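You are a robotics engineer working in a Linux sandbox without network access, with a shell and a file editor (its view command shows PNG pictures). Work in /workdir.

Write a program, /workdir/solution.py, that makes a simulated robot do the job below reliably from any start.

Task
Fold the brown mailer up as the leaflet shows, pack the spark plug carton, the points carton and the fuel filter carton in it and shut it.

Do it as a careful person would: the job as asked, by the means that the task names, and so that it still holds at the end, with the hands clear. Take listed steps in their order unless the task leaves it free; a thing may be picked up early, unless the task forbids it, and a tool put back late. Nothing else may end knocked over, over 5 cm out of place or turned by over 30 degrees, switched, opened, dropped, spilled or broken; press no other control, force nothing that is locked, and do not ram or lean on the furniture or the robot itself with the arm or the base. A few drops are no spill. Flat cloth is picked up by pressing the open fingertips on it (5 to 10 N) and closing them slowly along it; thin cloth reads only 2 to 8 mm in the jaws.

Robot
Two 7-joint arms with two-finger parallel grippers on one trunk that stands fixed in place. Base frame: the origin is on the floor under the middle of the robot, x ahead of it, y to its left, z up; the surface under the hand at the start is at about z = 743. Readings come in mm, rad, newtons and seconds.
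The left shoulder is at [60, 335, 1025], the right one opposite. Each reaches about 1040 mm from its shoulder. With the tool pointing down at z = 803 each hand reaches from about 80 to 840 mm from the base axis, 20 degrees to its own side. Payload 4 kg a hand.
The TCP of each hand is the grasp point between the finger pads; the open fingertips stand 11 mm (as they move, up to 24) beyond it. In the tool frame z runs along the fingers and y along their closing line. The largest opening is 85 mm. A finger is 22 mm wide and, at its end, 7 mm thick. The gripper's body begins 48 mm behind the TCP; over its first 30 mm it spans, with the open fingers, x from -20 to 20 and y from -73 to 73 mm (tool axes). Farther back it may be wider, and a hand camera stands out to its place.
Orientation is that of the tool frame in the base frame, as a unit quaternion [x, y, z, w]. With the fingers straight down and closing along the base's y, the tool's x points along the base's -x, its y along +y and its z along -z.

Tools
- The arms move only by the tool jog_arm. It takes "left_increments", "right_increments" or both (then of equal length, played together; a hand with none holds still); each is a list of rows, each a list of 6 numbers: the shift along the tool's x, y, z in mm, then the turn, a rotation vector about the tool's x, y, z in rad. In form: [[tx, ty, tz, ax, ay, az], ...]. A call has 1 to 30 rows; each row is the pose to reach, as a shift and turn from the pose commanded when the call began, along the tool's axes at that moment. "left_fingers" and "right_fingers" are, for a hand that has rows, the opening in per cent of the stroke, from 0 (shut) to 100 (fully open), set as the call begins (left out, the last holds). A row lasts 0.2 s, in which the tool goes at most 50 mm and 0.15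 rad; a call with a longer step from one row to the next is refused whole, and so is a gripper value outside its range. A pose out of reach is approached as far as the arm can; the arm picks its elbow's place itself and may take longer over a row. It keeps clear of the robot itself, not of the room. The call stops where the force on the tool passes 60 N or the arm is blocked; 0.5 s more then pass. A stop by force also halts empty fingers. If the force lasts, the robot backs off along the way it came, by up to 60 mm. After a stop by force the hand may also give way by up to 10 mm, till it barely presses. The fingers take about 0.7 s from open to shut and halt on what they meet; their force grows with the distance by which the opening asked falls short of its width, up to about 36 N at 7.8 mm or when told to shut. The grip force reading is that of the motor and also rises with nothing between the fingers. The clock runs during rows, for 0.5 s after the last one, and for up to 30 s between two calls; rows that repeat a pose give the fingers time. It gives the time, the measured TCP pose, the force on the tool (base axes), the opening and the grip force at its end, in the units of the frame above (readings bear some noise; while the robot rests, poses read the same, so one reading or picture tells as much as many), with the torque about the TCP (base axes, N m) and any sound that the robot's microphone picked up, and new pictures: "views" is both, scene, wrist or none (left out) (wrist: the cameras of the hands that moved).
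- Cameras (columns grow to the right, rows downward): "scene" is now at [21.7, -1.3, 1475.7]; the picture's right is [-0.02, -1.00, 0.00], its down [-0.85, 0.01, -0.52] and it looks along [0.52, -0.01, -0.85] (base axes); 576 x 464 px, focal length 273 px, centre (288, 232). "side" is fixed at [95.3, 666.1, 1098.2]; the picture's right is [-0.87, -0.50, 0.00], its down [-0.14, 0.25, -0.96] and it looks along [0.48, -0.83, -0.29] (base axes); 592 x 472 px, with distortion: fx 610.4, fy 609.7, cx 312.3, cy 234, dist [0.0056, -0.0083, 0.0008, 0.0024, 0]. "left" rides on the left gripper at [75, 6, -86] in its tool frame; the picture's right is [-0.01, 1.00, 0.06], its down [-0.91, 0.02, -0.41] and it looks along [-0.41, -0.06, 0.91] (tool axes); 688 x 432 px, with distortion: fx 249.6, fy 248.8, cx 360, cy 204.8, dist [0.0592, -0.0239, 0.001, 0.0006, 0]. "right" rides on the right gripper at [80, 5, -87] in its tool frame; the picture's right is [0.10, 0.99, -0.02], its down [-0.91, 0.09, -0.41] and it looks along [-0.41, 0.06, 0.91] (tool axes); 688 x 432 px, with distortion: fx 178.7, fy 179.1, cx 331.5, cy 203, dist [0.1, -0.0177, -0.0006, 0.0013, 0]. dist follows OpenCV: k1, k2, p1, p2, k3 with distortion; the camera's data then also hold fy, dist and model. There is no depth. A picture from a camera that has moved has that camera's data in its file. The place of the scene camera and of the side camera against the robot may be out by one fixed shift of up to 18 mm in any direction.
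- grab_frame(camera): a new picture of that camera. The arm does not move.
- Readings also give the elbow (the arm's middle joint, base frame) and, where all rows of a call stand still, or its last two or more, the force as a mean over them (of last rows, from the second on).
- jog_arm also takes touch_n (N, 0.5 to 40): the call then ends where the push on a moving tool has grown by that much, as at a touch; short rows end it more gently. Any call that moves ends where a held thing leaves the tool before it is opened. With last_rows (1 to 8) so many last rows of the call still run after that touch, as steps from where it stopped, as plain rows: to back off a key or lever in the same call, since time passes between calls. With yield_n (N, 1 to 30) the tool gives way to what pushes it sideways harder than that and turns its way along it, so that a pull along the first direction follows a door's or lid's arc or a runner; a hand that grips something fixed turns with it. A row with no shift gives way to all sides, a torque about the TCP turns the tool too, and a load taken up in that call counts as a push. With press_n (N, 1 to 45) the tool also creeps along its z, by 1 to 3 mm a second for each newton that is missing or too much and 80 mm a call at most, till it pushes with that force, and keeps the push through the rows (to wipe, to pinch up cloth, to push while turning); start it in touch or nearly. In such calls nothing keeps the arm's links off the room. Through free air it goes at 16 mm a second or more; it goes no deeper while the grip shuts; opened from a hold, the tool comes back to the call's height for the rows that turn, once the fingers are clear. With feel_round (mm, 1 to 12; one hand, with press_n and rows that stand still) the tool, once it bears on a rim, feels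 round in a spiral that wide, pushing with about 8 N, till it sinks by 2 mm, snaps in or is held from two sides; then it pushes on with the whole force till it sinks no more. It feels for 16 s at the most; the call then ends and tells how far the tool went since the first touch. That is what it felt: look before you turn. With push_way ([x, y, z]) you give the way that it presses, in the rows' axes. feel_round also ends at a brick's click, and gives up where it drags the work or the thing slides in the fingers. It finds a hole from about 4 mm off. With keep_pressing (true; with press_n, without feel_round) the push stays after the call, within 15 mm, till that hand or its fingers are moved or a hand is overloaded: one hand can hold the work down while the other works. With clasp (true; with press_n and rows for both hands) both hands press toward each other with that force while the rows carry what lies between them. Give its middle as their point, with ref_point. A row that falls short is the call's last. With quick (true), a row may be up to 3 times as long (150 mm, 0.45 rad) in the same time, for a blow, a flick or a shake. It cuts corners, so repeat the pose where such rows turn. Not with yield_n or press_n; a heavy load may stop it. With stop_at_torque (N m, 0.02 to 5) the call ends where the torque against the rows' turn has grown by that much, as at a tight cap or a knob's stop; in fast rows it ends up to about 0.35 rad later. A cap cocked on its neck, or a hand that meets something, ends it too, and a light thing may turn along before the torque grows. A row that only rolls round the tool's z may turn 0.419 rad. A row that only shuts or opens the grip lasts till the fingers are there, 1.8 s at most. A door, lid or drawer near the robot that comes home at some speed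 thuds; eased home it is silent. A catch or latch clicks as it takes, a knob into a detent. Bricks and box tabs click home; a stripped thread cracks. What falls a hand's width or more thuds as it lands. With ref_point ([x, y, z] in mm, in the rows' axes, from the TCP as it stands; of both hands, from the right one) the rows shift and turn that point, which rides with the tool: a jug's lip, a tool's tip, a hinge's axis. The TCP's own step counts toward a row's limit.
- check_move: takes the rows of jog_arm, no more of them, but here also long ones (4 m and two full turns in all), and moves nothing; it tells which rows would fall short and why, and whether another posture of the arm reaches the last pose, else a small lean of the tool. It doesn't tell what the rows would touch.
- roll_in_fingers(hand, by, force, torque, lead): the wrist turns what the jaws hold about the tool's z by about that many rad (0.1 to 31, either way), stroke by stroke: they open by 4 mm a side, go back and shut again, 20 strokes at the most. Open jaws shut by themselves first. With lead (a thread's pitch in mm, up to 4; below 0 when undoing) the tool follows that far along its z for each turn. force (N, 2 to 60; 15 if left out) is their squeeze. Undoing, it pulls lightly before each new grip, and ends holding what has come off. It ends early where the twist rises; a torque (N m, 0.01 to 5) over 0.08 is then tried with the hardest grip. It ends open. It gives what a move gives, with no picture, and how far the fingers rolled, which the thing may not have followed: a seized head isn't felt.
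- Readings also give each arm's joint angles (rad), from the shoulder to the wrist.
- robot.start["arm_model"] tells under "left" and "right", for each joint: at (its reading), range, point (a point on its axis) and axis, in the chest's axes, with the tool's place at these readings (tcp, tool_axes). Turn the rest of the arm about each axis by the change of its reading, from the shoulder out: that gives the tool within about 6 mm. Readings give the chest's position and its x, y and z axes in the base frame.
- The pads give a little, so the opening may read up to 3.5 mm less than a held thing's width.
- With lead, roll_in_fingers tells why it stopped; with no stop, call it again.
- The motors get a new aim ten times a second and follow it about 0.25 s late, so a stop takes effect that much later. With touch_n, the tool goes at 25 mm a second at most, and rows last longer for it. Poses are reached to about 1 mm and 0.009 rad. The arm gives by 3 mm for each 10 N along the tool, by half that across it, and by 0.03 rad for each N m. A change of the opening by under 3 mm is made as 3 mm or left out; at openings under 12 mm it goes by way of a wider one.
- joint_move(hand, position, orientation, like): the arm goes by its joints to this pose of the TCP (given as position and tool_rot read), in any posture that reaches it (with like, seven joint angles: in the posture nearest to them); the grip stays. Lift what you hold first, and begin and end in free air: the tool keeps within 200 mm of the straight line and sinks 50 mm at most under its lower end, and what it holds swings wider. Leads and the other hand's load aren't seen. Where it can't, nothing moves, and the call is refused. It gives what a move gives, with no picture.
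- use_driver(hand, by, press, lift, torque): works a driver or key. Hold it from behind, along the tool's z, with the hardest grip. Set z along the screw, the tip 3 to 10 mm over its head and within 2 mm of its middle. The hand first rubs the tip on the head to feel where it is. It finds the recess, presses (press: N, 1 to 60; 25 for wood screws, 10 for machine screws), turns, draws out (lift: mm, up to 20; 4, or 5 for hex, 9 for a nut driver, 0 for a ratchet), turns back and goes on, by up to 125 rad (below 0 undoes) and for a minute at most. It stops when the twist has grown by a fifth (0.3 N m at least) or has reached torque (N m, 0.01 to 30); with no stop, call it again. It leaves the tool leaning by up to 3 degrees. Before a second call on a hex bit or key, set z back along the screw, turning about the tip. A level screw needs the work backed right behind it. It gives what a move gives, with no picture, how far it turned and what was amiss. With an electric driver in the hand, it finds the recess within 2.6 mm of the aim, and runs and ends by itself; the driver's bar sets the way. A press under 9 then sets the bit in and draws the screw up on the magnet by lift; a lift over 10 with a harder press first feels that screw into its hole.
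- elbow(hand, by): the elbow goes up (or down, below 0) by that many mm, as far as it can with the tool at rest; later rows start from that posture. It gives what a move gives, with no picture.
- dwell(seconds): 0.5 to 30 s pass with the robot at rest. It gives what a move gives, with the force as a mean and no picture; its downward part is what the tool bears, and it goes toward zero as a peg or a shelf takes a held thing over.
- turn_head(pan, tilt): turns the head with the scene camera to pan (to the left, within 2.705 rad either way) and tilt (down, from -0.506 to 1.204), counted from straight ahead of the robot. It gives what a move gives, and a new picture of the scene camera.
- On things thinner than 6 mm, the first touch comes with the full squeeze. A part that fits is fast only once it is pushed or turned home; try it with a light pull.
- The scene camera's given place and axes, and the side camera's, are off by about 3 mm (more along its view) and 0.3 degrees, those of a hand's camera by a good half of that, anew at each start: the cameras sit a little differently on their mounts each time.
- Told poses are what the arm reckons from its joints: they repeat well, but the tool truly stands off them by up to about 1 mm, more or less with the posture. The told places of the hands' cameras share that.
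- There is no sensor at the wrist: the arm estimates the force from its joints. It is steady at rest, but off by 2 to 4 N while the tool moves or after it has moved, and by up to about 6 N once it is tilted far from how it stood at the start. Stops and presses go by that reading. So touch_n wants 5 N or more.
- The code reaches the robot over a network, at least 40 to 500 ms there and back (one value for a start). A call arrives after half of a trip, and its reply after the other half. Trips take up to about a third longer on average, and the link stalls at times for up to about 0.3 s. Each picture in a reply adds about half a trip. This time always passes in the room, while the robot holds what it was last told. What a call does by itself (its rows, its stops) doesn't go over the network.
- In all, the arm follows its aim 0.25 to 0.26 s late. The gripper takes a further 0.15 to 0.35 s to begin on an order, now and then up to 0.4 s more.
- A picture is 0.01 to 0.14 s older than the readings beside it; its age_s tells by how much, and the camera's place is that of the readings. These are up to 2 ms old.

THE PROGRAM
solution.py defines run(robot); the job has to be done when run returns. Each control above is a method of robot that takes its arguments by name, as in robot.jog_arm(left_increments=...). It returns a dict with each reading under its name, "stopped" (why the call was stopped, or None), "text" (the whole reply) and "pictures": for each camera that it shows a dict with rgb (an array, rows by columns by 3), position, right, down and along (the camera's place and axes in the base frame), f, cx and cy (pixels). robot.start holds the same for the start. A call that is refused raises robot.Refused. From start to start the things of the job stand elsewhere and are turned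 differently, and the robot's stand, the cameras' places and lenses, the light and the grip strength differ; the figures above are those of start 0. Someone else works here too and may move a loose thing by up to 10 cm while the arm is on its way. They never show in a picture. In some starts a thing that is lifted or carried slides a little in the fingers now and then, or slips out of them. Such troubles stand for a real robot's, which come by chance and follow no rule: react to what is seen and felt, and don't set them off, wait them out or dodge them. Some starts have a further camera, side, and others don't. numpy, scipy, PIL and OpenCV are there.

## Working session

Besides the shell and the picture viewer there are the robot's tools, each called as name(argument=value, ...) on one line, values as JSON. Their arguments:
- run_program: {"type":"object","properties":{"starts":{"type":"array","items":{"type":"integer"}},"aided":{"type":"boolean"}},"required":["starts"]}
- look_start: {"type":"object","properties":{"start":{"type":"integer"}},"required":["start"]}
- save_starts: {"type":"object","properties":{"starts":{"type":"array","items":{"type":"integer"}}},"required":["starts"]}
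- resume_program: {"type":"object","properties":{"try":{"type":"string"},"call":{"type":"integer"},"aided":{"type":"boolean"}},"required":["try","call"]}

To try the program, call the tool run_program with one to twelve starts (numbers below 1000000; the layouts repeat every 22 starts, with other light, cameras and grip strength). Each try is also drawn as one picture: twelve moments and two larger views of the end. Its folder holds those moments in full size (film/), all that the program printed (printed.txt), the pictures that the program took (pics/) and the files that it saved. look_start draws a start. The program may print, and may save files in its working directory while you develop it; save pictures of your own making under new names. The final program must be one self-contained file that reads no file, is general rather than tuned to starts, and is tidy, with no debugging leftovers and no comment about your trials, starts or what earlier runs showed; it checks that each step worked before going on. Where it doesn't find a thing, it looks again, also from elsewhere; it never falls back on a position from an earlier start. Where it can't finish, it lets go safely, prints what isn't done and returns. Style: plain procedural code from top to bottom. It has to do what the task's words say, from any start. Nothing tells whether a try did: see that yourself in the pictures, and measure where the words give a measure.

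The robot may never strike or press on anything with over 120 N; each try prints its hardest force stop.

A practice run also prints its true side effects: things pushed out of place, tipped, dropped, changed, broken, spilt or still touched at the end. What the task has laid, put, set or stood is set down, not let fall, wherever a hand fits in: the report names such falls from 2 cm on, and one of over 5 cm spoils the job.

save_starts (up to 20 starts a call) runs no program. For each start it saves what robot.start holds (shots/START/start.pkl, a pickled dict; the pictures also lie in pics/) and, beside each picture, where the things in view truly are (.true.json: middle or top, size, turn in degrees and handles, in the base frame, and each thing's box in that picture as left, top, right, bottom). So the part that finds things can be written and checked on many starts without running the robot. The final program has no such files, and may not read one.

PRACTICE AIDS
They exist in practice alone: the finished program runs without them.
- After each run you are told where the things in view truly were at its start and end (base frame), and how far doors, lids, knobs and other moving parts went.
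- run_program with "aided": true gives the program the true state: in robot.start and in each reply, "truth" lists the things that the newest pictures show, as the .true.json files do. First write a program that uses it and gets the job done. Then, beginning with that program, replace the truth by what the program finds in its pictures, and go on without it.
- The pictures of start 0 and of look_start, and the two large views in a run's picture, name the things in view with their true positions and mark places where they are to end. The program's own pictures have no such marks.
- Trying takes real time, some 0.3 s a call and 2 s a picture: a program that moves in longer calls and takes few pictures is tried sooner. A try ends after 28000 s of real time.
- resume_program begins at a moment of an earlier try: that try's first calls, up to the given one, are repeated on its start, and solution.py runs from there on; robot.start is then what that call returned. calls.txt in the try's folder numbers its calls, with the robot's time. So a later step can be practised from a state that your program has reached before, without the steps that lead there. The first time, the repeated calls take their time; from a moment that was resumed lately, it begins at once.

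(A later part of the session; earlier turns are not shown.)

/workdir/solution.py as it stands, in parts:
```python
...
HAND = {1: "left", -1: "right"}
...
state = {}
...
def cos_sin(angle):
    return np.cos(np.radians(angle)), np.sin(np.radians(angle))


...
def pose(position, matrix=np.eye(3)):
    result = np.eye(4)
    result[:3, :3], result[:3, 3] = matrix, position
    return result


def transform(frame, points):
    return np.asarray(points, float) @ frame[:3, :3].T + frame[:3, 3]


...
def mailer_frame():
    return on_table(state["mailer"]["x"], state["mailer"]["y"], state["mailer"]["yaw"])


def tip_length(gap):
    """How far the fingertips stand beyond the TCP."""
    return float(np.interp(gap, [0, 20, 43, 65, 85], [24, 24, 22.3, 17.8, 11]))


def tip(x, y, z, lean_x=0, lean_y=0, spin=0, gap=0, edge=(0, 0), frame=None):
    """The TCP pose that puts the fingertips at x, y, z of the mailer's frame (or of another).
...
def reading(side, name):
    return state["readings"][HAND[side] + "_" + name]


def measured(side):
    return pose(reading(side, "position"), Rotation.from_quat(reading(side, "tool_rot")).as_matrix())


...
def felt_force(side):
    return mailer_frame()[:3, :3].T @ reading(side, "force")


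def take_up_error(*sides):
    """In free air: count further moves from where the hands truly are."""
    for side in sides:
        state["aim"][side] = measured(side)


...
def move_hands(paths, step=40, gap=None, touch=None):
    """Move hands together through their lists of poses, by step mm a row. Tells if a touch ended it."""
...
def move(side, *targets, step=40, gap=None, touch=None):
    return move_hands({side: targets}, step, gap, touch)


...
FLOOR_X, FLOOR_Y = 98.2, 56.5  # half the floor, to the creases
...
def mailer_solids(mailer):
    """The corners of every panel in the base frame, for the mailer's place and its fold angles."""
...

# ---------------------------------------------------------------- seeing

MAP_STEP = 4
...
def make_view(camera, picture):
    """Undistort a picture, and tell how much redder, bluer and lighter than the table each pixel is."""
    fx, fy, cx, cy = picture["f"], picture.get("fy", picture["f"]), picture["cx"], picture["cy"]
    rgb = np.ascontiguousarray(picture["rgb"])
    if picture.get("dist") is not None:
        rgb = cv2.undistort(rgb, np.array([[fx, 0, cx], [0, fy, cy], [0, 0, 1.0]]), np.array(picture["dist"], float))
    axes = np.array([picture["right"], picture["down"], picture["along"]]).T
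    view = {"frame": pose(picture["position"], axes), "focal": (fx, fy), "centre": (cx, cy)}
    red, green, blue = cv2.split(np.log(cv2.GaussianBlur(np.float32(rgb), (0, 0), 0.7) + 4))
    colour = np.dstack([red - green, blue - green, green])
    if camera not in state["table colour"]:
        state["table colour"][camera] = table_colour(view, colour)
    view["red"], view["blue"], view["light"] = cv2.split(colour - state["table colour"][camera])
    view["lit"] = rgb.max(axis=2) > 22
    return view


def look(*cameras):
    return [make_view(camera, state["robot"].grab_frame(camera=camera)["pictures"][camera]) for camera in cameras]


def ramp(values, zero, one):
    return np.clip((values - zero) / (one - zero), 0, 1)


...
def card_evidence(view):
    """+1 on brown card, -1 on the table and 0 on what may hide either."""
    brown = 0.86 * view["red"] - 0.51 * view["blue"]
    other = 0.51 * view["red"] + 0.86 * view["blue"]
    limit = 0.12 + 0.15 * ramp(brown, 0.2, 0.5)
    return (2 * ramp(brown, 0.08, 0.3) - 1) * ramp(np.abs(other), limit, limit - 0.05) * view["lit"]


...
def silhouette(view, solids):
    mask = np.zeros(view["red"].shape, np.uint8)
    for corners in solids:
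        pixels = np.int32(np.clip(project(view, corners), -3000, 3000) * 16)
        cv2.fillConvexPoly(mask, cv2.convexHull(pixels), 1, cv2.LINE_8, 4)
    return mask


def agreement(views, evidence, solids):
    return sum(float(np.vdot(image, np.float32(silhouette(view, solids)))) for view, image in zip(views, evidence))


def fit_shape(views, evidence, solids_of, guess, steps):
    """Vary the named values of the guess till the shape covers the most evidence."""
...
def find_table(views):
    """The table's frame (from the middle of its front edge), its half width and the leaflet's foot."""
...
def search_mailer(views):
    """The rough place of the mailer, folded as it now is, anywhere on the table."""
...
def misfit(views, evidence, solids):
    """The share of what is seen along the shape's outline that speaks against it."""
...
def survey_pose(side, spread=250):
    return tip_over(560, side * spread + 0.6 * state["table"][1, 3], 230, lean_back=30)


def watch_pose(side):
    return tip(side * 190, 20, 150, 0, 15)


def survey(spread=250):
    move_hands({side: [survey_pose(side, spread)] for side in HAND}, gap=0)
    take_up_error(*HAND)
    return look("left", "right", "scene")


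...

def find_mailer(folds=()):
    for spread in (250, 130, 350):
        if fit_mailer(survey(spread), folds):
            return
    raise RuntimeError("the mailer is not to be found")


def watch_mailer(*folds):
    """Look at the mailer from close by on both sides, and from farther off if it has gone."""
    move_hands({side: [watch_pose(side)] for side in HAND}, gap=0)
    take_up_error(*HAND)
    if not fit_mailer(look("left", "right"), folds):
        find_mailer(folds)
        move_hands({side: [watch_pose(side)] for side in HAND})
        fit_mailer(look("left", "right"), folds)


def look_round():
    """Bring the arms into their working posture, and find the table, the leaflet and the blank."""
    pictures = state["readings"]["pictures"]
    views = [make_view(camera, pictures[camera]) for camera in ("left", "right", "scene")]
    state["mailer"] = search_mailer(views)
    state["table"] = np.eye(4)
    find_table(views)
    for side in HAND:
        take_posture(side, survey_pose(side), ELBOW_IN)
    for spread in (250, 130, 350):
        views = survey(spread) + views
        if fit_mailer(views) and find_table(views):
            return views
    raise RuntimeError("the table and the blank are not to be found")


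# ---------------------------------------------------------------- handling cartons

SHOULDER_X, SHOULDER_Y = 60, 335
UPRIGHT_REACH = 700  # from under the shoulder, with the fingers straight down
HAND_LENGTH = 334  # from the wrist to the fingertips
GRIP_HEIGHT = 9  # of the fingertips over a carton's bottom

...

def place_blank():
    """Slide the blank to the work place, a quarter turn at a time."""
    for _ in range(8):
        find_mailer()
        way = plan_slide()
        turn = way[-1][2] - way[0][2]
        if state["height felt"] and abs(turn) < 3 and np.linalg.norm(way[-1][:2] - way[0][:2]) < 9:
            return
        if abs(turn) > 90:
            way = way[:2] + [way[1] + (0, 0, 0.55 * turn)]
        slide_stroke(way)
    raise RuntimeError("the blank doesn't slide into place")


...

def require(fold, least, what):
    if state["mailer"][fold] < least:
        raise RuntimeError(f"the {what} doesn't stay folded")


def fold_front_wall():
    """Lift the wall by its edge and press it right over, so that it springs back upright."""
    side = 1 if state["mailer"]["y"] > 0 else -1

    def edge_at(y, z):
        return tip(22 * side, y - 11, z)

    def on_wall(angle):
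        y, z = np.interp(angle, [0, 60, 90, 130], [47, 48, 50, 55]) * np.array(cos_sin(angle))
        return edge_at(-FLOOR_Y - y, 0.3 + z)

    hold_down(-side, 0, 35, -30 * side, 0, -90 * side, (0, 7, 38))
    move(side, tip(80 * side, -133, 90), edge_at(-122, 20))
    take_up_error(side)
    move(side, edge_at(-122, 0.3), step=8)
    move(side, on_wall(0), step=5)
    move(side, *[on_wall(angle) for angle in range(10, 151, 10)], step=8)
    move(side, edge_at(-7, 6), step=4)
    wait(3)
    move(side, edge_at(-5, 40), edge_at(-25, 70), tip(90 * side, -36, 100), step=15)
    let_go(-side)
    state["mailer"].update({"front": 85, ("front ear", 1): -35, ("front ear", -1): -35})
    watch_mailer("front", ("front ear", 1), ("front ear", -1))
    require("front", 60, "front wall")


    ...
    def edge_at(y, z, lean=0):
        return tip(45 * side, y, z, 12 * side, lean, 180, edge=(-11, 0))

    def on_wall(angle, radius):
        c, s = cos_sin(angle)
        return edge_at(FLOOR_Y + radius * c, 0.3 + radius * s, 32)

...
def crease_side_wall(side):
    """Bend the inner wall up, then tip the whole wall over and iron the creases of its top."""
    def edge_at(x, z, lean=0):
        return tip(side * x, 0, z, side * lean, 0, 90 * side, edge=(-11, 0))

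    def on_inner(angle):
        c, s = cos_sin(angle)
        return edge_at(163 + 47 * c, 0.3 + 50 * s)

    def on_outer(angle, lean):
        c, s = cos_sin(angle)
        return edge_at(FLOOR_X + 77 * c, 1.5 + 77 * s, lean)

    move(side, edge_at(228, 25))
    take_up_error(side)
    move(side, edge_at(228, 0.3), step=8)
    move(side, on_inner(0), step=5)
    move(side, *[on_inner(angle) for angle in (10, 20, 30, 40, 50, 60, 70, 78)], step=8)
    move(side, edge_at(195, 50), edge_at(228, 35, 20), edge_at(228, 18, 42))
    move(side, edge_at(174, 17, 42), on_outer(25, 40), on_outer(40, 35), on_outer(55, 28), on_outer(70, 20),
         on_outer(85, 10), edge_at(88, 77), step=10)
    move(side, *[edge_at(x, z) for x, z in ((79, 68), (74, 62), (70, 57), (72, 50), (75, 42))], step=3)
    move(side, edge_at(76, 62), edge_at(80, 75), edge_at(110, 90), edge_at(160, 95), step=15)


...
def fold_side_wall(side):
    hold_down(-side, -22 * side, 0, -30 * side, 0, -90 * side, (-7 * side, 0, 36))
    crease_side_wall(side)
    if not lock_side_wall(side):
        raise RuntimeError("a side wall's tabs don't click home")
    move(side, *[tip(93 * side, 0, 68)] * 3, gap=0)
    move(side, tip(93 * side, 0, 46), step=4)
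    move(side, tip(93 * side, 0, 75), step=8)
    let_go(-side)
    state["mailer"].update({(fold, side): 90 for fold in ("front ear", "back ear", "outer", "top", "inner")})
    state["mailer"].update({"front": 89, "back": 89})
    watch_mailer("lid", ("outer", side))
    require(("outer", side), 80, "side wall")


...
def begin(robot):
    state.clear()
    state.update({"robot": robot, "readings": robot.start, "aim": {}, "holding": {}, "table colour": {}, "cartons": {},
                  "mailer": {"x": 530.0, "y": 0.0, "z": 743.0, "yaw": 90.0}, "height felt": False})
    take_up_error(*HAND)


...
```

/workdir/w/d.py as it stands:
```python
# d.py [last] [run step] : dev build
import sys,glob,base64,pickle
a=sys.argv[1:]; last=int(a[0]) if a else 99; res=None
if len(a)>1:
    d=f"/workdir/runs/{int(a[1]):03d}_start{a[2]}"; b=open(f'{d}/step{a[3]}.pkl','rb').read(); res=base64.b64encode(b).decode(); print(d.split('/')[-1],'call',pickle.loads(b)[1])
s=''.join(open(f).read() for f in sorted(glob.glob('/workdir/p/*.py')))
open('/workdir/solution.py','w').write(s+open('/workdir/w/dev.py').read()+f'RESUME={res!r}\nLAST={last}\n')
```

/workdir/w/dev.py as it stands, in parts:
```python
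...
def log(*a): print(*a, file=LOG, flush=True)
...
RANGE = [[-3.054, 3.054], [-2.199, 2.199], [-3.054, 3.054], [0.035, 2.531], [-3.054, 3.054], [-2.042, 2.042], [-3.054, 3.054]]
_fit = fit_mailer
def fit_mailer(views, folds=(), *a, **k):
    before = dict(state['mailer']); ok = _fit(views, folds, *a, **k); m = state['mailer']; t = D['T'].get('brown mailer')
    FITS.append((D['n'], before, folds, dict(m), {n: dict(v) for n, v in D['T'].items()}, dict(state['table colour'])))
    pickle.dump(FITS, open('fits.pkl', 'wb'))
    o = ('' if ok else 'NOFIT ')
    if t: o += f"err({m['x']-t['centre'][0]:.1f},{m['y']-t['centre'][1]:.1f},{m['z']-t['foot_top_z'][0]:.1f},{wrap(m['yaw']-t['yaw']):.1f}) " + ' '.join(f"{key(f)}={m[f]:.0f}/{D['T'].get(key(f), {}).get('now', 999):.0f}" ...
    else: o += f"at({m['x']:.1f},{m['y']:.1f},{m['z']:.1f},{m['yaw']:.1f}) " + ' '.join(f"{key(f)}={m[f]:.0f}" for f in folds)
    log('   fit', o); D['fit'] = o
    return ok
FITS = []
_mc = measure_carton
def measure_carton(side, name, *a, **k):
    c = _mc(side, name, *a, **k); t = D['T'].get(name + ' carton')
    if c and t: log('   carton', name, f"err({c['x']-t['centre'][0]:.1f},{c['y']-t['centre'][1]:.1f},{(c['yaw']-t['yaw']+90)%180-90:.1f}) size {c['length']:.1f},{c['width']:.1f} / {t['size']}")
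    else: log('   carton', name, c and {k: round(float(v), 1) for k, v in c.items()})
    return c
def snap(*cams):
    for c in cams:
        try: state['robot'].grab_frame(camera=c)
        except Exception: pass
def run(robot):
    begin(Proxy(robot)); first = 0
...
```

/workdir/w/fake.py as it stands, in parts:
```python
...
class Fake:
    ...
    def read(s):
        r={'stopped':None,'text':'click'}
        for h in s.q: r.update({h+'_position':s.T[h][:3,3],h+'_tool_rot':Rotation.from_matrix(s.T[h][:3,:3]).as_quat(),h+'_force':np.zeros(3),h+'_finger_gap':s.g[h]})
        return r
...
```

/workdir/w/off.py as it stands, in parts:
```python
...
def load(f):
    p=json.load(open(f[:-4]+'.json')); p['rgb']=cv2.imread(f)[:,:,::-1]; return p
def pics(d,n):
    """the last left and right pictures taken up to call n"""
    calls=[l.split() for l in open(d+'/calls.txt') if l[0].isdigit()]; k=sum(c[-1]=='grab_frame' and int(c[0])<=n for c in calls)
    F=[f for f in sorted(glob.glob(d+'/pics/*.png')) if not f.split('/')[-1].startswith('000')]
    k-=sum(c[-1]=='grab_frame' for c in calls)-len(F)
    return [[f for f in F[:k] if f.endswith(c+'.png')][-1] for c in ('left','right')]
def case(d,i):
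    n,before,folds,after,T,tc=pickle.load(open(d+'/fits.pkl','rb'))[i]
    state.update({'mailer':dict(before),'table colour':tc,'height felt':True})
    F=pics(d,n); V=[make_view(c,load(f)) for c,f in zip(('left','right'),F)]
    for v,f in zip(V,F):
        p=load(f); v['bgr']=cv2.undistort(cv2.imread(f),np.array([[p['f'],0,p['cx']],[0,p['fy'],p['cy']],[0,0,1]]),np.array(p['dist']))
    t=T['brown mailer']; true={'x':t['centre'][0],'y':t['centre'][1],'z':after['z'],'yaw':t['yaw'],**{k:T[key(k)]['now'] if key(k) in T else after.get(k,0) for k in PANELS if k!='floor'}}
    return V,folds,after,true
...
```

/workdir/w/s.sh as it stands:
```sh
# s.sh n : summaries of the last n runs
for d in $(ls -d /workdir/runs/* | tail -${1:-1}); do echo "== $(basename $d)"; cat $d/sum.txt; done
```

```bash
cd /workdir && python - <<'E'
import re
def sub(f,a,b,n=1):
    s=open(f).read(); assert s.count(a)>=1,(f,a); open(f,'w').write(s.replace(a,b) if n==0 else s.replace(a,b,n))
open('w/ed.py','w').write('''import re
def sub(f,a,b,n=1):
    f=f if '/' in f else __import__('glob').glob(f'/workdir/p/{f}*')[0]
    s=open(f).read(); assert s.count(a)==1 or (n==0 and a in s),(f,s.count(a),a); open(f,'w').write(s.replace(a,b))
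def fn(name,new):
    """replace the top-level function of that name (in whichever part it is)"""
    for f in __import__('glob').glob('/workdir/p/*.py'):
        s=open(f).read(); m=re.search(r'^def '+name+r'\\(.*?(?=\\n\\n\\n|\\n?\\Z)',s,re.S|re.M)
        if m:
            t=new.strip('\\n'); s=s[:m.start()]+t+s[m.end():] if t else s[:m.start()]+s[m.end()+3:]
            open(f,'w').write(s); return
    raise KeyError(name)
''')
E
python - <<'E'
import sys; sys.path.insert(0,'/workdir/w')
from ed import *
sub('2','''    view = {"frame": pose(picture["position"], axes), "focal": (fx, fy), "centre": (cx, cy)}
''','''    frame = pose(picture["position"], axes) @ pose(state["camera shift"].get(camera, (0, 0, 0)))
    view = {"frame": frame, "focal": (fx, fy), "centre": (cx, cy)}
''')
sub('2','''    view["lit"] = rgb.max(axis=2) > 22
''','''    fingers = [solid for side in HAND if HAND[side] == camera for solid in finger_solids(side)]
    view["lit"] = (rgb.max(axis=2) > 22) & (silhouette(view, fingers) == 0)
''')
sub('2','''# ---------------------------------------------------------------- seeing
''','''def finger_solids(side):
    half = reading(side, "finger_gap") / 2
    end = tip_length(2 * half) + 3
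    pad = [(half - 3, end), (half + 17, end), (half + 17, end - 45), (half - 3, end - 45)]
    links = [(half - 3, end - 38), (half + 36, end - 44), (70, -58), (70, -75), (0, -75)]
    return [transform(measured(side), [(x, way * y, z) for x in (-width, width) for y, z in outline])
            for way in (1, -1) for width, outline in ((13, pad), (21, links))]


# ---------------------------------------------------------------- seeing
''')
sub('2','limit = 0.12 + 0.15 * ramp(brown, 0.2, 0.5)','limit = 0.12 + 0.3 * ramp(brown, 0.2, 0.8)')
fn('watch_pose','''
def watch_pose(side, high=False):
    return tip(side * 190, 140, 270, 0, 15) if high else tip(side * 180, 10, 160, 0, 15)
''')
fn('fit_mailer','''
def scan_fold(views, evidence, mailer, fold):
    """Try a fold at all angles; where the views don't tell, it stays as expected."""
    def score(angle):
        return agreement(views, evidence, mailer_solids({**mailer, fold: angle})) - 2 * abs(angle - mailer[fold])

    return max(mailer[fold] + np.arange(-104, 49, 8), key=score)


def fit_mailer(views, folds=(), far_views=()):
    """Find the mailer's place and the angles of these folds. Tells if the shape matches the views."""
    evidence = [card_evidence(view) for view in views]
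    steps = {**{fold: 2 for fold in folds}, "x": 1, "y": 1, "yaw": 0.4}
    if not state["height felt"]:
        steps["z"] = 1
    for lost in (False, True):
        mailer = search_mailer([*views, *far_views]) if lost else state["mailer"]
        mailer = fit_shape(views, evidence, mailer_solids, mailer, steps)
        for fold in folds:
            mailer = {**mailer, fold: scan_fold(views, evidence, mailer, fold)}
        mailer = fit_shape(views, evidence, mailer_solids, mailer, steps)
        if misfit(views, evidence, mailer_solids(mailer)) < 0.12:
            state["mailer"] = mailer
            return True
    return False
''')
fn('find_mailer','''
def find_mailer(folds=()):
    for spread in (250, 130, 350):
        views = survey(spread)
        if fit_mailer(views[:2], folds, views[2:]):
            return
    raise RuntimeError("the mailer is not to be found")


def close_views():
    """Views of the mailer from the left and the right hand, first from high up, then from close by."""
    views = []
    for heights in ((False, True), (False,)):
        move_hands({side: [watch_pose(side, high) for high in heights] for side in HAND}, gap=0)
        take_up_error(*HAND)
        views += look("left", "right")
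    return views
''')
fn('watch_mailer','''
def watch_mailer(*folds):
    """Measure the mailer's place and these folds; if it has gone, look for it from farther off."""
    for _ in range(3):
        before = mailer_frame()
        views = close_views()
        if not fit_mailer(views, folds):
            find_mailer(folds)
        elif np.linalg.norm((mailer_frame() - before)[:2, 3]) < 40:
            return views
    raise RuntimeError("the mailer can't be made out")


def seen_place(views):
    evidence = [card_evidence(view) for view in views]
    mailer = fit_shape(views, evidence, mailer_solids, state["mailer"], {"x": 0.6, "y": 0.6, "z": 0.8, "yaw": 0.3})
    return np.array([mailer["x"], mailer["y"], mailer["z"]])


def true_up_cameras():
    """A camera's error turns with its hand, so it drops out of two views a half turn apart."""
    places = []
    for side in HAND:
        move(-side, survey_pose(-side, 320))
        for way in (side, -side):
            move(side, tip(-30 * way, 20, 200, -15 * way, 0, 90 * way))
            places.append(seen_place(look(HAND[side])))
    true = np.r_[np.mean(places, axis=0)[:2], state["mailer"]["z"]]
    views = close_views()
    for camera, own in (("left", views[0::2]), ("right", views[1::2])):
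        state["camera shift"][camera] = np.clip((true - seen_place(own)) @ own[0]["frame"][:3, :3], -8, 8)
''')
sub('3','if fit_mailer(views) and find_table(views):','if fit_mailer(views[:2], (), views[2:]) and find_table(views):')
sub('4','''    place_blank()
    watch_mailer()''','''    place_blank()
    true_up_cameras()
    watch_mailer()''')
sub('4','''"table colour": {}, "cartons": {},
''','''"cartons": {},
                  "table colour": {}, "camera shift": {},
''')
fn('require','''
def require(fold, least, what):
    if state["mailer"][fold] < least:
        raise RuntimeError(f"the {what} doesn't stay folded")


def lift_by_edge(side, finger_at):
    """Raise a flat wall half way by pushing on its edge. finger_at takes the distance from the crease and a height.

    The first stroke lifts by friction and leaves the wall ajar, so that the second gets under its edge.
    """
    def on_arc(angle, radius):
        return finger_at(*radius * np.array(cos_sin(angle)))

    move(side, finger_at(68, 20))
    take_up_error(side)
    for radius in (44, 40, 36):
        move(side, finger_at(68, -2.5), step=6)
        move(side, finger_at(58, -2.5), finger_at(radius, -5), step=5)
        move(side, *[on_arc(angle, radius) for angle in (0, 10, 20, 30, 42)], step=7)
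        lifted = np.linalg.norm(felt_force(side)) > 8
        move(side, on_arc(20, 50), on_arc(15, 68), step=10)
        if lifted:
            break
    move(side, finger_at(68, 0), finger_at(46, -1), *[on_arc(angle, 46) for angle in (10, 20, 30, 40, 50)], step=7)
''')
sub('4','''    move(side, tip(80 * side, -133, 90), edge_at(-122, 20))
    take_up_error(side)
    move(side, edge_at(-122, 0.3), step=8)
    move(side, on_wall(0), step=5)
    move(side, *[on_wall(angle) for angle in range(10, 151, 10)], step=8)
''','''    move(side, tip(80 * side, -133, 90))
    lift_by_edge(side, lambda distance, z: edge_at(-FLOOR_Y - distance, z))
    move(side, *[on_wall(angle) for angle in range(60, 151, 10)], step=8)
''')
sub('4','np.interp(angle, [0, 60, 90, 130], [47, 48, 50, 55])','np.interp(angle, [60, 90, 130], [47, 49, 55])')
sub('4','(0, 7, 38))','(0, 10, 42))')
sub('4','''    move(side, edge_at(228, 25))
    take_up_error(side)
    move(side, edge_at(228, 0.3), step=8)
    move(side, on_inner(0), step=5)
    move(side, *[on_inner(angle) for angle in (10, 20, 30, 40, 50, 60, 70, 78)], step=8)
''','''    lift_by_edge(side, lambda distance, z: edge_at(161 + distance, z))
    move(side, *[on_inner(angle) for angle in (60, 70, 78)], step=8)
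''')
sub('4','(-7 * side, 0, 36))','(-9 * side, 0, 40))')
# dev: the fit hook keeps the readings of each picture; aided runs may go on by the truth
sub('/workdir/w/dev.py','''    FITS.append((D['n'], before, folds, dict(m), {n: dict(v) for n, v in D['T'].items()}, dict(state['table colour'])))
''','''    FITS.append((D['n'], before, folds, dict(m), {n: dict(v) for n, v in D['T'].items()}, [v['dev'] for v in views]))
''')
sub('/workdir/w/dev.py','''FITS = []
''','''FITS = []
_mv = make_view
def make_view(camera, picture):
    v = _mv(camera, picture)
    v['dev'] = (camera, list(picture['position']), int(picture['rgb'].astype(int).sum()), {'readings': {k: x for k, x in state['readings'].items() if k.startswith(('left_', 'right_'))}, 'table colour': dict(state['table colour']), 'camera shift': dict(state['camera shift'])})
    return v
_sp = seen_place
def seen_place(views):
    p = _sp(views); t = D['T'].get('brown mailer')
    if t: log('   seen', np.round(p - [*t['centre'][:2], t['foot_top_z'][0]], 1))
    return p
''')
s=open('/workdir/w/off.py').read()
a=s.index('def pics(d,n)'); b=s.index("    for v,f in zip(V,F):")
s=s[:a]+'''def case(d,i):
    n,before,folds,after,T,devs=pickle.load(open(d+'/fits.pkl','rb'))[i]
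    state.update({'mailer':dict(before),'height felt':True}); V=[]; F=[]
    for cam,pos,total,st in devs:
        f=[f for f in glob.glob(f'{d}/pics/*_{cam}.png') if np.abs(np.array(json.load(open(f[:-4]+'.json'))['position'])-pos).max()<0.2 and cv2.imread(f).astype(int).sum()==total][0]
        state.update(st); V.append(make_view(cam,load(f))); F.append(f)
'''+s[b:]
open('/workdir/w/off.py','w').write(s)
E
python w/d.py && python -m pyflakes solution.py 2>&1 | head; python -c "import solution"
```

```text
python3.13: No module named pyflakes
```

run_program(starts=[0,4,1], aided=true)

```text
start 0: the program ran to its end; ended at 484 s after 257 calls; force stops 0; side effects: none; picture: runs/056_start0/film.png
truly, at the start (base frame, mm): brown mailer middle [449.0, 13.0, 744.0], turned -101.0 degrees; spark plug carton middle [552.0, -216.0, 755.0], turned -108.0 degrees; brown mailer inside top [452.0, 12.0, 746.0], turned -101.0 degrees; points carton middle [614.0, -400.0, 755.0], turned -70.0 degrees; fuel filter carton middle [613.0, 245.0, 755.0], turned -86.0 degrees; brown mailer left wall top middle [480.0, 170.0, 744.0], turned to 0.0 degrees (shut 90.0, open 0.0); brown mailer left outer wall middle [474.0, 138.0, 744.0], turned to -0.0 degrees (shut 90.0, open 0.0); brown mailer left back ear middle [555.0, 114.0, 744.0], turned to 0.0 degrees (shut 90.0, open 0.0); brown mailer left inner wall middle [486.0, 201.0, 744.0], turned to 0.0 degrees (shut 90.0, open 0.0); brown mailer left front ear middle [390.0, 147.0, 744.0], turned to -0.0 degrees (shut 90.0, open 0.0); brown mailer left lid wing middle [637.0, 86.0, 744.0], turned to 0.0 degrees (shut 90.0, open 0.0); brown mailer back wall middle [533.0, -4.0, 744.0], turned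 to -0.0 degrees (shut 90.0, open 0.0); brown mailer right inner wall middle [411.0, -175.0, 744.0], turned to 0.0 degrees (shut 90.0, open 0.0); brown mailer lid middle [615.0, -20.0, 744.0], turned to -0.0 degrees (shut 90.0, open 0.0); brown mailer front wall middle [365.0, 30.0, 744.0], turned to 0.0 degrees (shut 90.0, open 0.0); brown mailer right wall top middle [417.0, -144.0, 744.0], turned to 0.0 degrees (shut 90.0, open 0.0)
truly, at the end (base frame, mm): brown mailer middle [531.0, -7.0, 744.0], turned 90.0 degrees; spark plug carton middle [436.0, -371.0, 755.0], turned -108.0 degrees; brown mailer inside top [527.0, -7.0, 746.0], turned 90.0 degrees; points carton middle [620.0, -402.0, 755.0], turned -70.0 degrees; fuel filter carton middle [740.0, 231.0, 755.0], turned -82.0 degrees; brown mailer right lid wing middle [427.0, 101.0, 841.0], turned to 1.2 degrees (shut 90.0, open 0.0); brown mailer left lid wing middle [427.0, -116.0, 841.0], turned to 0.1 degrees (shut 90.0, open 0.0); brown mailer right inner wall middle [531.0, 184.0, 745.0], turned to 0.1 degrees (shut 90.0, open 0.0); brown mailer left inner wall middle [531.0, -199.0, 744.0], turned to 0.0 degrees (shut 90.0, open 0.0); brown mailer right wall top middle [531.0, 153.0, 744.0], turned to 0.3 degrees (shut 90.0, open 0.0); brown mailer right front ear middle [566.0, 87.0, 775.0], turned to 92.2 degrees (shut 90.0, open 0.0); brown mailer left wall top middle [531.0, -167.0, 744.0], turned to -0.0 degrees (shut 90.0, open 0.0); brown mailer right back ear middle [496.0, 87.0, 775.0], turned to 91.0 degrees (shut 90.0, open 0.0); brown mailer left front ear middle [566.0, -102.0, 775.0], turned to 89.7 degrees (shut 90.0, open 0.0); brown mailer right outer wall middle [531.0, 120.0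, 744.0], turned to 0.0 degrees (shut 90.0, open 0.0); brown mailer left back ear middle [496.0, -101.0, 775.0], turned to 91.7 degrees (shut 90.0, open 0.0)
truly, parts that move: brown mailer left wall top turns from 90 (shut) to 0 (open) degrees: 0 at the start, 0 to 0 on the way, -0 at the end; brown mailer left outer wall turns from 90 (shut) to 0 (open) degrees: -0 at the start, -0 to 0.1 on the way, 0 at the end; brown mailer left back ear turns from 90 (shut) to 0 (open) degrees: 0 at the start, -77.7 to 163.6 on the way, 91.7 at the end; brown mailer left inner wall turns from 90 (shut) to 0 (open) degrees: 0 at the start, 0 to 0 on the way, 0 at the end; brown mailer left front ear turns from 90 (shut) to 0 (open) degrees: -0 at the start, -77.2 to 160.2 on the way, 89.7 at the end; brown mailer left lid wing turns from 90 (shut) to 0 (open) degrees: 0 at the start, 0 to 0.1 on the way, 0.1 at the end; brown mailer back wall turns from 90 (shut) to 0 (open) degrees: -0 at the start, -0 to 160.7 on the way, 82.5 at the end; brown mailer right inner wall turns from 90 (shut) to 0 (open) degrees: 0 at the start, 0 to 0.1 on the way, 0.1 at the end

start 4: the program ran to its end; ended at 861 s after 482 calls; force stops 0; side effects: none; picture: runs/056_start4/film.png
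truly, at the start (base frame, mm): brown mailer middle [565.0, 68.0, 737.0], turned 99.0 degrees; spark plug carton middle [593.0, -357.0, 748.0], turned 99.0 degrees; brown mailer inside top [561.0, 67.0, 739.0], turned 99.0 degrees; points carton middle [671.0, 442.0, 748.0], turned 66.0 degrees; fuel filter carton middle [680.0, -217.0, 748.0], turned -134.0 degrees; brown mailer right wall top middle [540.0, 225.0, 737.0], turned to 0.0 degrees (shut 90.0, open 0.0); brown mailer right inner wall middle [535.0, 257.0, 737.0], turned to 0.0 degrees (shut 90.0, open 0.0); brown mailer right back ear middle [463.0, 173.0, 737.0], turned to 0.0 degrees (shut 90.0, open 0.0); brown mailer right outer wall middle [545.0, 193.0, 737.0], turned to -0.0 degrees (shut 90.0, open 0.0); brown mailer left inner wall middle [595.0, -122.0, 737.0], turned to 0.0 degrees (shut 90.0, open 0.0); brown mailer right lid wing middle [380.0, 148.0, 737.0], turned to 0.0 degrees (shut 90.0, open 0.0); brown mailer right front ear middle [629.0, 199.0, 737.0], turned to -0.0 degrees (shut 90.0, open 0.0); brown mailer left wall top middle [590.0, -90.0, 737.0], turned to 0.0 degrees (shut 90.0, open 0.0); brown mailer back wall middle [480.0, 54.0, 737.0], turned to -0.0 degrees (shut 90.0, open 0.0); brown mailer left outer wall middle [585.0, -58.0, 737.0], turned to -0.0 degrees (shut 90.0, open 0.0); brown mailer lid middle [397.0, 41.0, 737.0], turned to -0.0 degrees (shut 90.0, open 0.0)
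truly, at the end (base frame, mm): brown mailer middle [543.0, 51.0, 737.0], turned 93.0 degrees; spark plug carton middle [542.0, -6.0, 751.0], turned -177.0 degrees; brown mailer inside top [539.0, 51.0, 739.0], turned 93.0 degrees; points carton middle [519.0, 67.0, 751.0], turned 93.0 degrees; fuel filter carton middle [564.0, 69.0, 751.0], turned -86.0 degrees; brown mailer left lid wing middle [470.0, -36.0, 851.0], turned to 98.1 degrees (shut 90.0, open 0.0); brown mailer right wall top middle [538.0, 147.0, 795.0], turned to 93.8 degrees (shut 90.0, open 0.0); brown mailer right lid wing middle [461.0, 131.0, 851.0], turned to 97.9 degrees (shut 90.0, open 0.0); brown mailer left wall top middle [548.0, -44.0, 795.0], turned to 93.1 degrees (shut 90.0, open 0.0); brown mailer right outer wall middle [538.0, 150.0, 767.0], turned to 89.5 degrees (shut 90.0, open 0.0); brown mailer right inner wall middle [539.0, 143.0, 766.0], turned to 85.5 degrees (shut 90.0, open 0.0); brown mailer right front ear middle [570.0, 148.0, 765.0], turned to 89.5 degrees (shut 90.0, open 0.0); brown mailer right back ear middle [507.0, 145.0, 765.0], turned to 89.5 degrees (shut 90.0, open 0.0); brown mailer left outer wall middle [548.0, -47.0, 767.0], turned to 89.5 degrees (shut 90.0, open 0.0); brown mailer left inner wall middle [548.0, -40.0, 766.0], turned to 86.2 degrees (shut 90.0, open 0.0); brown mailer tuck flap middle [423.0, 45.0, 901.0], turned to 61.8 degrees (shut 90.0, open 0.0)
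truly, parts that move: brown mailer right wall top turns from 90 (shut) to 0 (open) degrees: 0 at the start, 0 to 94.9 on the way, 93.8 at the end; brown mailer right inner wall turns from 90 (shut) to 0 (open) degrees: 0 at the start, 0 to 110.7 on the way, 85.5 at the end; brown mailer right back ear turns from 90 (shut) to 0 (open) degrees: 0 at the start, -78.2 to 160.7 on the way, 89.5 at the end; brown mailer right outer wall turns from 90 (shut) to 0 (open) degrees: -0 at the start, -0 to 91.5 on the way, 89.5 at the end; brown mailer left inner wall turns from 90 (shut) to 0 (open) degrees: 0 at the start, 0 to 107.9 on the way, 86.2 at the end; brown mailer right lid wing turns from 90 (shut) to 0 (open) degrees: 0 at the start, 0 to 172 on the way, 97.9 at the end; brown mailer right front ear turns from 90 (shut) to 0 (open) degrees: -0 at the start, -77.7 to 162.5 on the way, 89.5 at the end; brown mailer left wall top turns from 90 (shut) to 0 (open) degrees: 0 at the start, 0 to 99 on the way, 93.1 at the end

start 1: the program ran to its end; ended at 468 s after 218 calls; force stops 0; side effects: none; picture: runs/056_start1/film.png
truly, at the start (base frame, mm): brown mailer middle [513.0, -11.0, 744.0], turned -116.0 degrees; spark plug carton middle [590.0, 294.0, 754.0], turned -105.0 degrees; brown mailer inside top [517.0, -13.0, 745.0], turned -116.0 degrees; points carton middle [427.0, -378.0, 754.0], turned -80.0 degrees; fuel filter carton middle [542.0, -361.0, 754.0], turned -149.0 degrees; brown mailer right inner wall middle [430.0, -184.0, 744.0], turned to 0.0 degrees (shut 90.0, open 0.0); brown mailer right wall top middle [443.0, -155.0, 744.0], turned to 0.0 degrees (shut 90.0, open 0.0); brown mailer right back ear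 middle [537.0, -155.0, 744.0], turned to 0.0 degrees (shut 90.0, open 0.0); brown mailer right lid wing middle [619.0, -183.0, 744.0], turned to 0.0 degrees (shut 90.0, open 0.0); brown mailer left front ear middle [489.0, 134.0, 744.0], turned to -0.0 degrees (shut 90.0, open 0.0); brown mailer right outer wall middle [458.0, -126.0, 744.0], turned to -0.0 degrees (shut 90.0, open 0.0); brown mailer front wall middle [436.0, 26.0, 744.0], turned to 0.0 degrees (shut 90.0, open 0.0); brown mailer left outer wall middle [569.0, 104.0, 744.0], turned to -0.0 degrees (shut 90.0, open 0.0); brown mailer left wall top middle [583.0, 133.0, 744.0], turned to 0.0 degrees (shut 90.0, open 0.0); brown mailer left inner wall middle [596.0, 162.0, 744.0], turned to 0.0 degrees (shut 90.0, open 0.0); brown mailer right front ear middle [385.0, -82.0, 744.0], turned to -0.0 degrees (shut 90.0, open 0.0)
truly, at the end (base frame, mm): brown mailer middle [528.0, 29.0, 744.0], turned 93.0 degrees; spark plug carton middle [624.0, 392.0, 754.0], turned -105.0 degrees; brown mailer inside top [524.0, 29.0, 745.0], turned 93.0 degrees; points carton middle [427.0, -378.0, 754.0], turned -80.0 degrees; fuel filter carton middle [540.0, -420.0, 754.0], turned -149.0 degrees; brown mailer left lid wing middle [433.0, -84.0, 842.0], turned to 1.4 degrees (shut 90.0, open 0.0); brown mailer right lid wing middle [422.0, 132.0, 842.0], turned to 0.0 degrees (shut 90.0, open 0.0); brown mailer left front ear middle [567.0, -64.0, 774.0], turned to 91.7 degrees (shut 90.0, open 0.0); brown mailer left back ear middle [498.0, -67.0, 774.0], turned to 92.6 degrees (shut 90.0, open 0.0); brown mailer right front ear middle [598.0, 146.0, 770.0], turned to -41.7 degrees (shut 90.0, open 0.0); brown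 mailer lid middle [428.0, 24.0, 841.0], turned to -38.6 degrees (shut 90.0, open 0.0); brown mailer tuck flap middle [373.0, 21.0, 899.0], turned to 1.2 degrees (shut 90.0, open 0.0); brown mailer right back ear middle [447.0, 138.0, 770.0], turned to -43.9 degrees (shut 90.0, open 0.0); brown mailer left outer wall middle [534.0, -99.0, 744.0], turned to 0.0 degrees (shut 90.0, open 0.0); brown mailer right outer wall middle [522.0, 156.0, 744.0], turned to 0.0 degrees (shut 90.0, open 0.0); brown mailer left wall top middle [536.0, -131.0, 744.0], turned to 0.0 degrees (shut 90.0, open 0.0)
truly, parts that move: brown mailer right inner wall turns from 90 (shut) to 0 (open) degrees: 0 at the start, 0 to 0 on the way, 0 at the end; brown mailer right wall top turns from 90 (shut) to 0 (open) degrees: 0 at the start, 0 to 0.3 on the way, 0.2 at the end; brown mailer right back ear turns from 90 (shut) to 0 (open) degrees: 0 at the start, -77.6 to 0.1 on the way, -43.9 at the end; brown mailer right lid wing turns from 90 (shut) to 0 (open) degrees: 0 at the start, 0 to 0.1 on the way, 0 at the end; brown mailer left front ear turns from 90 (shut) to 0 (open) degrees: -0 at the start, -77 to 161.1 on the way, 91.7 at the end; brown mailer right outer wall turns from 90 (shut) to 0 (open) degrees: -0 at the start, -0.6 to 0.1 on the way, 0 at the end; brown mailer front wall turns from 90 (shut) to 0 (open) degrees: 0 at the start, 0 to 160.6 on the way, 85.6 at the end; brown mailer left outer wall turns from 90 (shut) to 0 (open) degrees: -0 at the start, -0 to 0.2 on the way, 0 at the end
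```

```bash
cd /workdir && sh w/s.sh 3; grep -h seen runs/056*/log.txt | tr '\n' ' '
```

```text
== 056_start0
0@0 lay the blank re rEL435 err(-1.0,-0.5,-0.2,0.0)  
1@131 front wall err(-0.5,0.0,-0.2,0.2) front=92/92 Rfe=-41/-41 Lfe=-41/-41 
2@159 back wall err(-2.0,0.0,-0.2,0.0) back=94/91 lid=-42/-38 front=90/92 Rbe=-42/-44 Lbe=-41/-44 
3@191 first ears err(1.0,-1.0,-0.2,0.0) lid=-58/-39 Lbe=48/92 Lfe=92/90 
4@211 other ears err(4.0,-2.5,-0.2,1.2) lid=-78/-39 Rbe=70/91 Rfe=88/92 FAILED the mailer can't be made out
== 056_start1
0@0 lay the blank re lEL378 err(-0.5,-0.5,1.0,-0.2)  
1@104 front wall lEL385 err(-0.5,-0.5,1.0,-0.4) front=92/93 Rfe=-41/-42 Lfe=-41/-42 
2@128 back wall lEL391 rEL375 err(-0.5,-0.5,1.0,-0.4) back=94/91 lid=-42/-38 front=92/93 Rbe=-44/-44 Lbe=-42/-44 
3@160 first ears lEL385 err(3.0,-1.0,1.0,-0.8) lid=-116/-39 Lbe=76/93 Lfe=88/92 FAILED the mailer can't be made out
== 056_start4
0@0 lay the blank re lEL393 rEL458 err(0.0,1.0,-0.0,0.0)  
1@71 front wall lEL379 err(-0.5,0.5,-0.0,0.0) front=92/92 Rfe=-41/-42 Lfe=-41/-42 
2@95 back wall lEL383 err(0.0,0.5,-0.0,0.6) back=90/90 lid=-37/-38 front=91/92 Rbe=-41/-43 Lbe=-43/-43 
3@124 first ears lEL387 err(1.0,-0.5,-0.0,0.4) lid=-49/-38 Lbe=88/93 Lfe=94/90 
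4@144 other ears lEL373 err(0.0,0.5,-0.0,0.6) lid=-52/-38 Rbe=80/91 Rfe=90/91 
5@164 first side wall lEL377 err(0.5,-0.5,-0.0,-0.2) lid=-43/-40 Router=88/90 
6@217 other side wall lEL378 err(0.5,0.0,-0.0,-0.6) lid=-40/-40 Louter=90/90 
7@266 first wing lEL414 err(0.5,0.0,-0.0,0.8) lid=-23/-26 Rwing=97/98 
8@295 other wing lEL380 err(0.5,0.0,-0.0,0.0) lid=-22/-25 Lwing=101/98 
9@324 tuck flap lEL379 err(-0.5,-0.5,-0.0,-0.2) lid=-38/-40 tuck=61/64 
10@346 pack the spark p err(0.0,-0.5,-0.0,-0.4) lid=-38/-40 
11@367 pack the points  err(0.5,-0.5,-0.0,0.0) lid=-38/-40 
12@388 pack the fuel fi err(0.0,0.0,-0.0,0.2) lid=-39/-41 FAILED the fuel filter carton doesn't get into the mailer
   seen [-1.9 -1.3 -0.2]    seen [ 0.2 -0.1 -0.2]    seen [-2.2 -2.2 -0.2]    seen [0.5 1.1 1. ]    seen [-1.  -0.4 -1. ]    seen [ 1.4 -1.  -1.4]    seen [1.3 0.3 2.6]    seen [-0.5 -1.5  2.6]    seen [ 0.1 -0.6  0.6]    seen [-1.7 -0.3 -0.6]    seen [ 2.8 -0.3  1. ]    seen [ 0.7  0.6 -2.2]    seen [0.8 3.  0.4]    seen [-1.  -2.7 -0. ]    seen [-1.6  3.   3.2]    seen [ 1.1 -0.3  1.6]    seen [ 3.2 -1.2 -1.6]    seen [-0.1  0.3 -0.8] 
```

```bash
cd /workdir && python w/off.py "
d='runs/056_start1'; n=len(pickle.load(open(d+'/fits.pkl','rb')))
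print([(i,f[0]) for i,f in enumerate(pickle.load(open(d+'/fits.pkl','rb')))])
V,folds,fit,true=case(d,n-6); print(folds); print({k:round(float(v),1) for k,v in true.items() if v}); print({k:round(float(v),1) for k,v in state['mailer'].items() if v})
E=[card_evidence(v) for v in V]; print([round(misfit([v],[e],mailer_solids(true)),3) for v,e in zip(V,E)])
cv2.imwrite('w/a.png',cv2.resize(np.vstack([show(V[:2],true),show(V[2:],true)[432:]]),None,fx=0.8,fy=0.8,interpolation=cv2.INTER_AREA))"
```

```text
[(0, 6), (1, 38), (2, 49), (3, 60), (4, 71), (5, 82), (6, 104), (7, 128), (8, 160), (9, 180), (10, 184), (11, 188), (12, 194), (13, 198), (14, 202), (15, 208), (16, 212), (17, 216)]
('lid', ('back ear', -1), ('front ear', -1))
{'x': 528.0, 'y': 29.0, 'z': 743.0, 'yaw': 93.0, 'front': 85.6, 'back': 84.5, 'lid': -38.6, 'tuck': 1.2, ('front ear', 1): -41.7, ('back ear', 1): -43.9, ('top', 1): 0.2, ('front ear', -1): 91.7, ('back ear', -1): 92.6, ('wing', -1): 1.4}
{'x': 530.5, 'y': 28.0, 'z': 743.0, 'yaw': 92.2, 'front': 92.0, ('front ear', 1): -41.0, ('front ear', -1): 88.0, 'back': 94.0, 'lid': -124.0, ('back ear', 1): -44.0, ('back ear', -1): 80.0}
[np.float32(0.022), np.float32(0.076), np.float32(0.023), np.float32(0.085)]
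```

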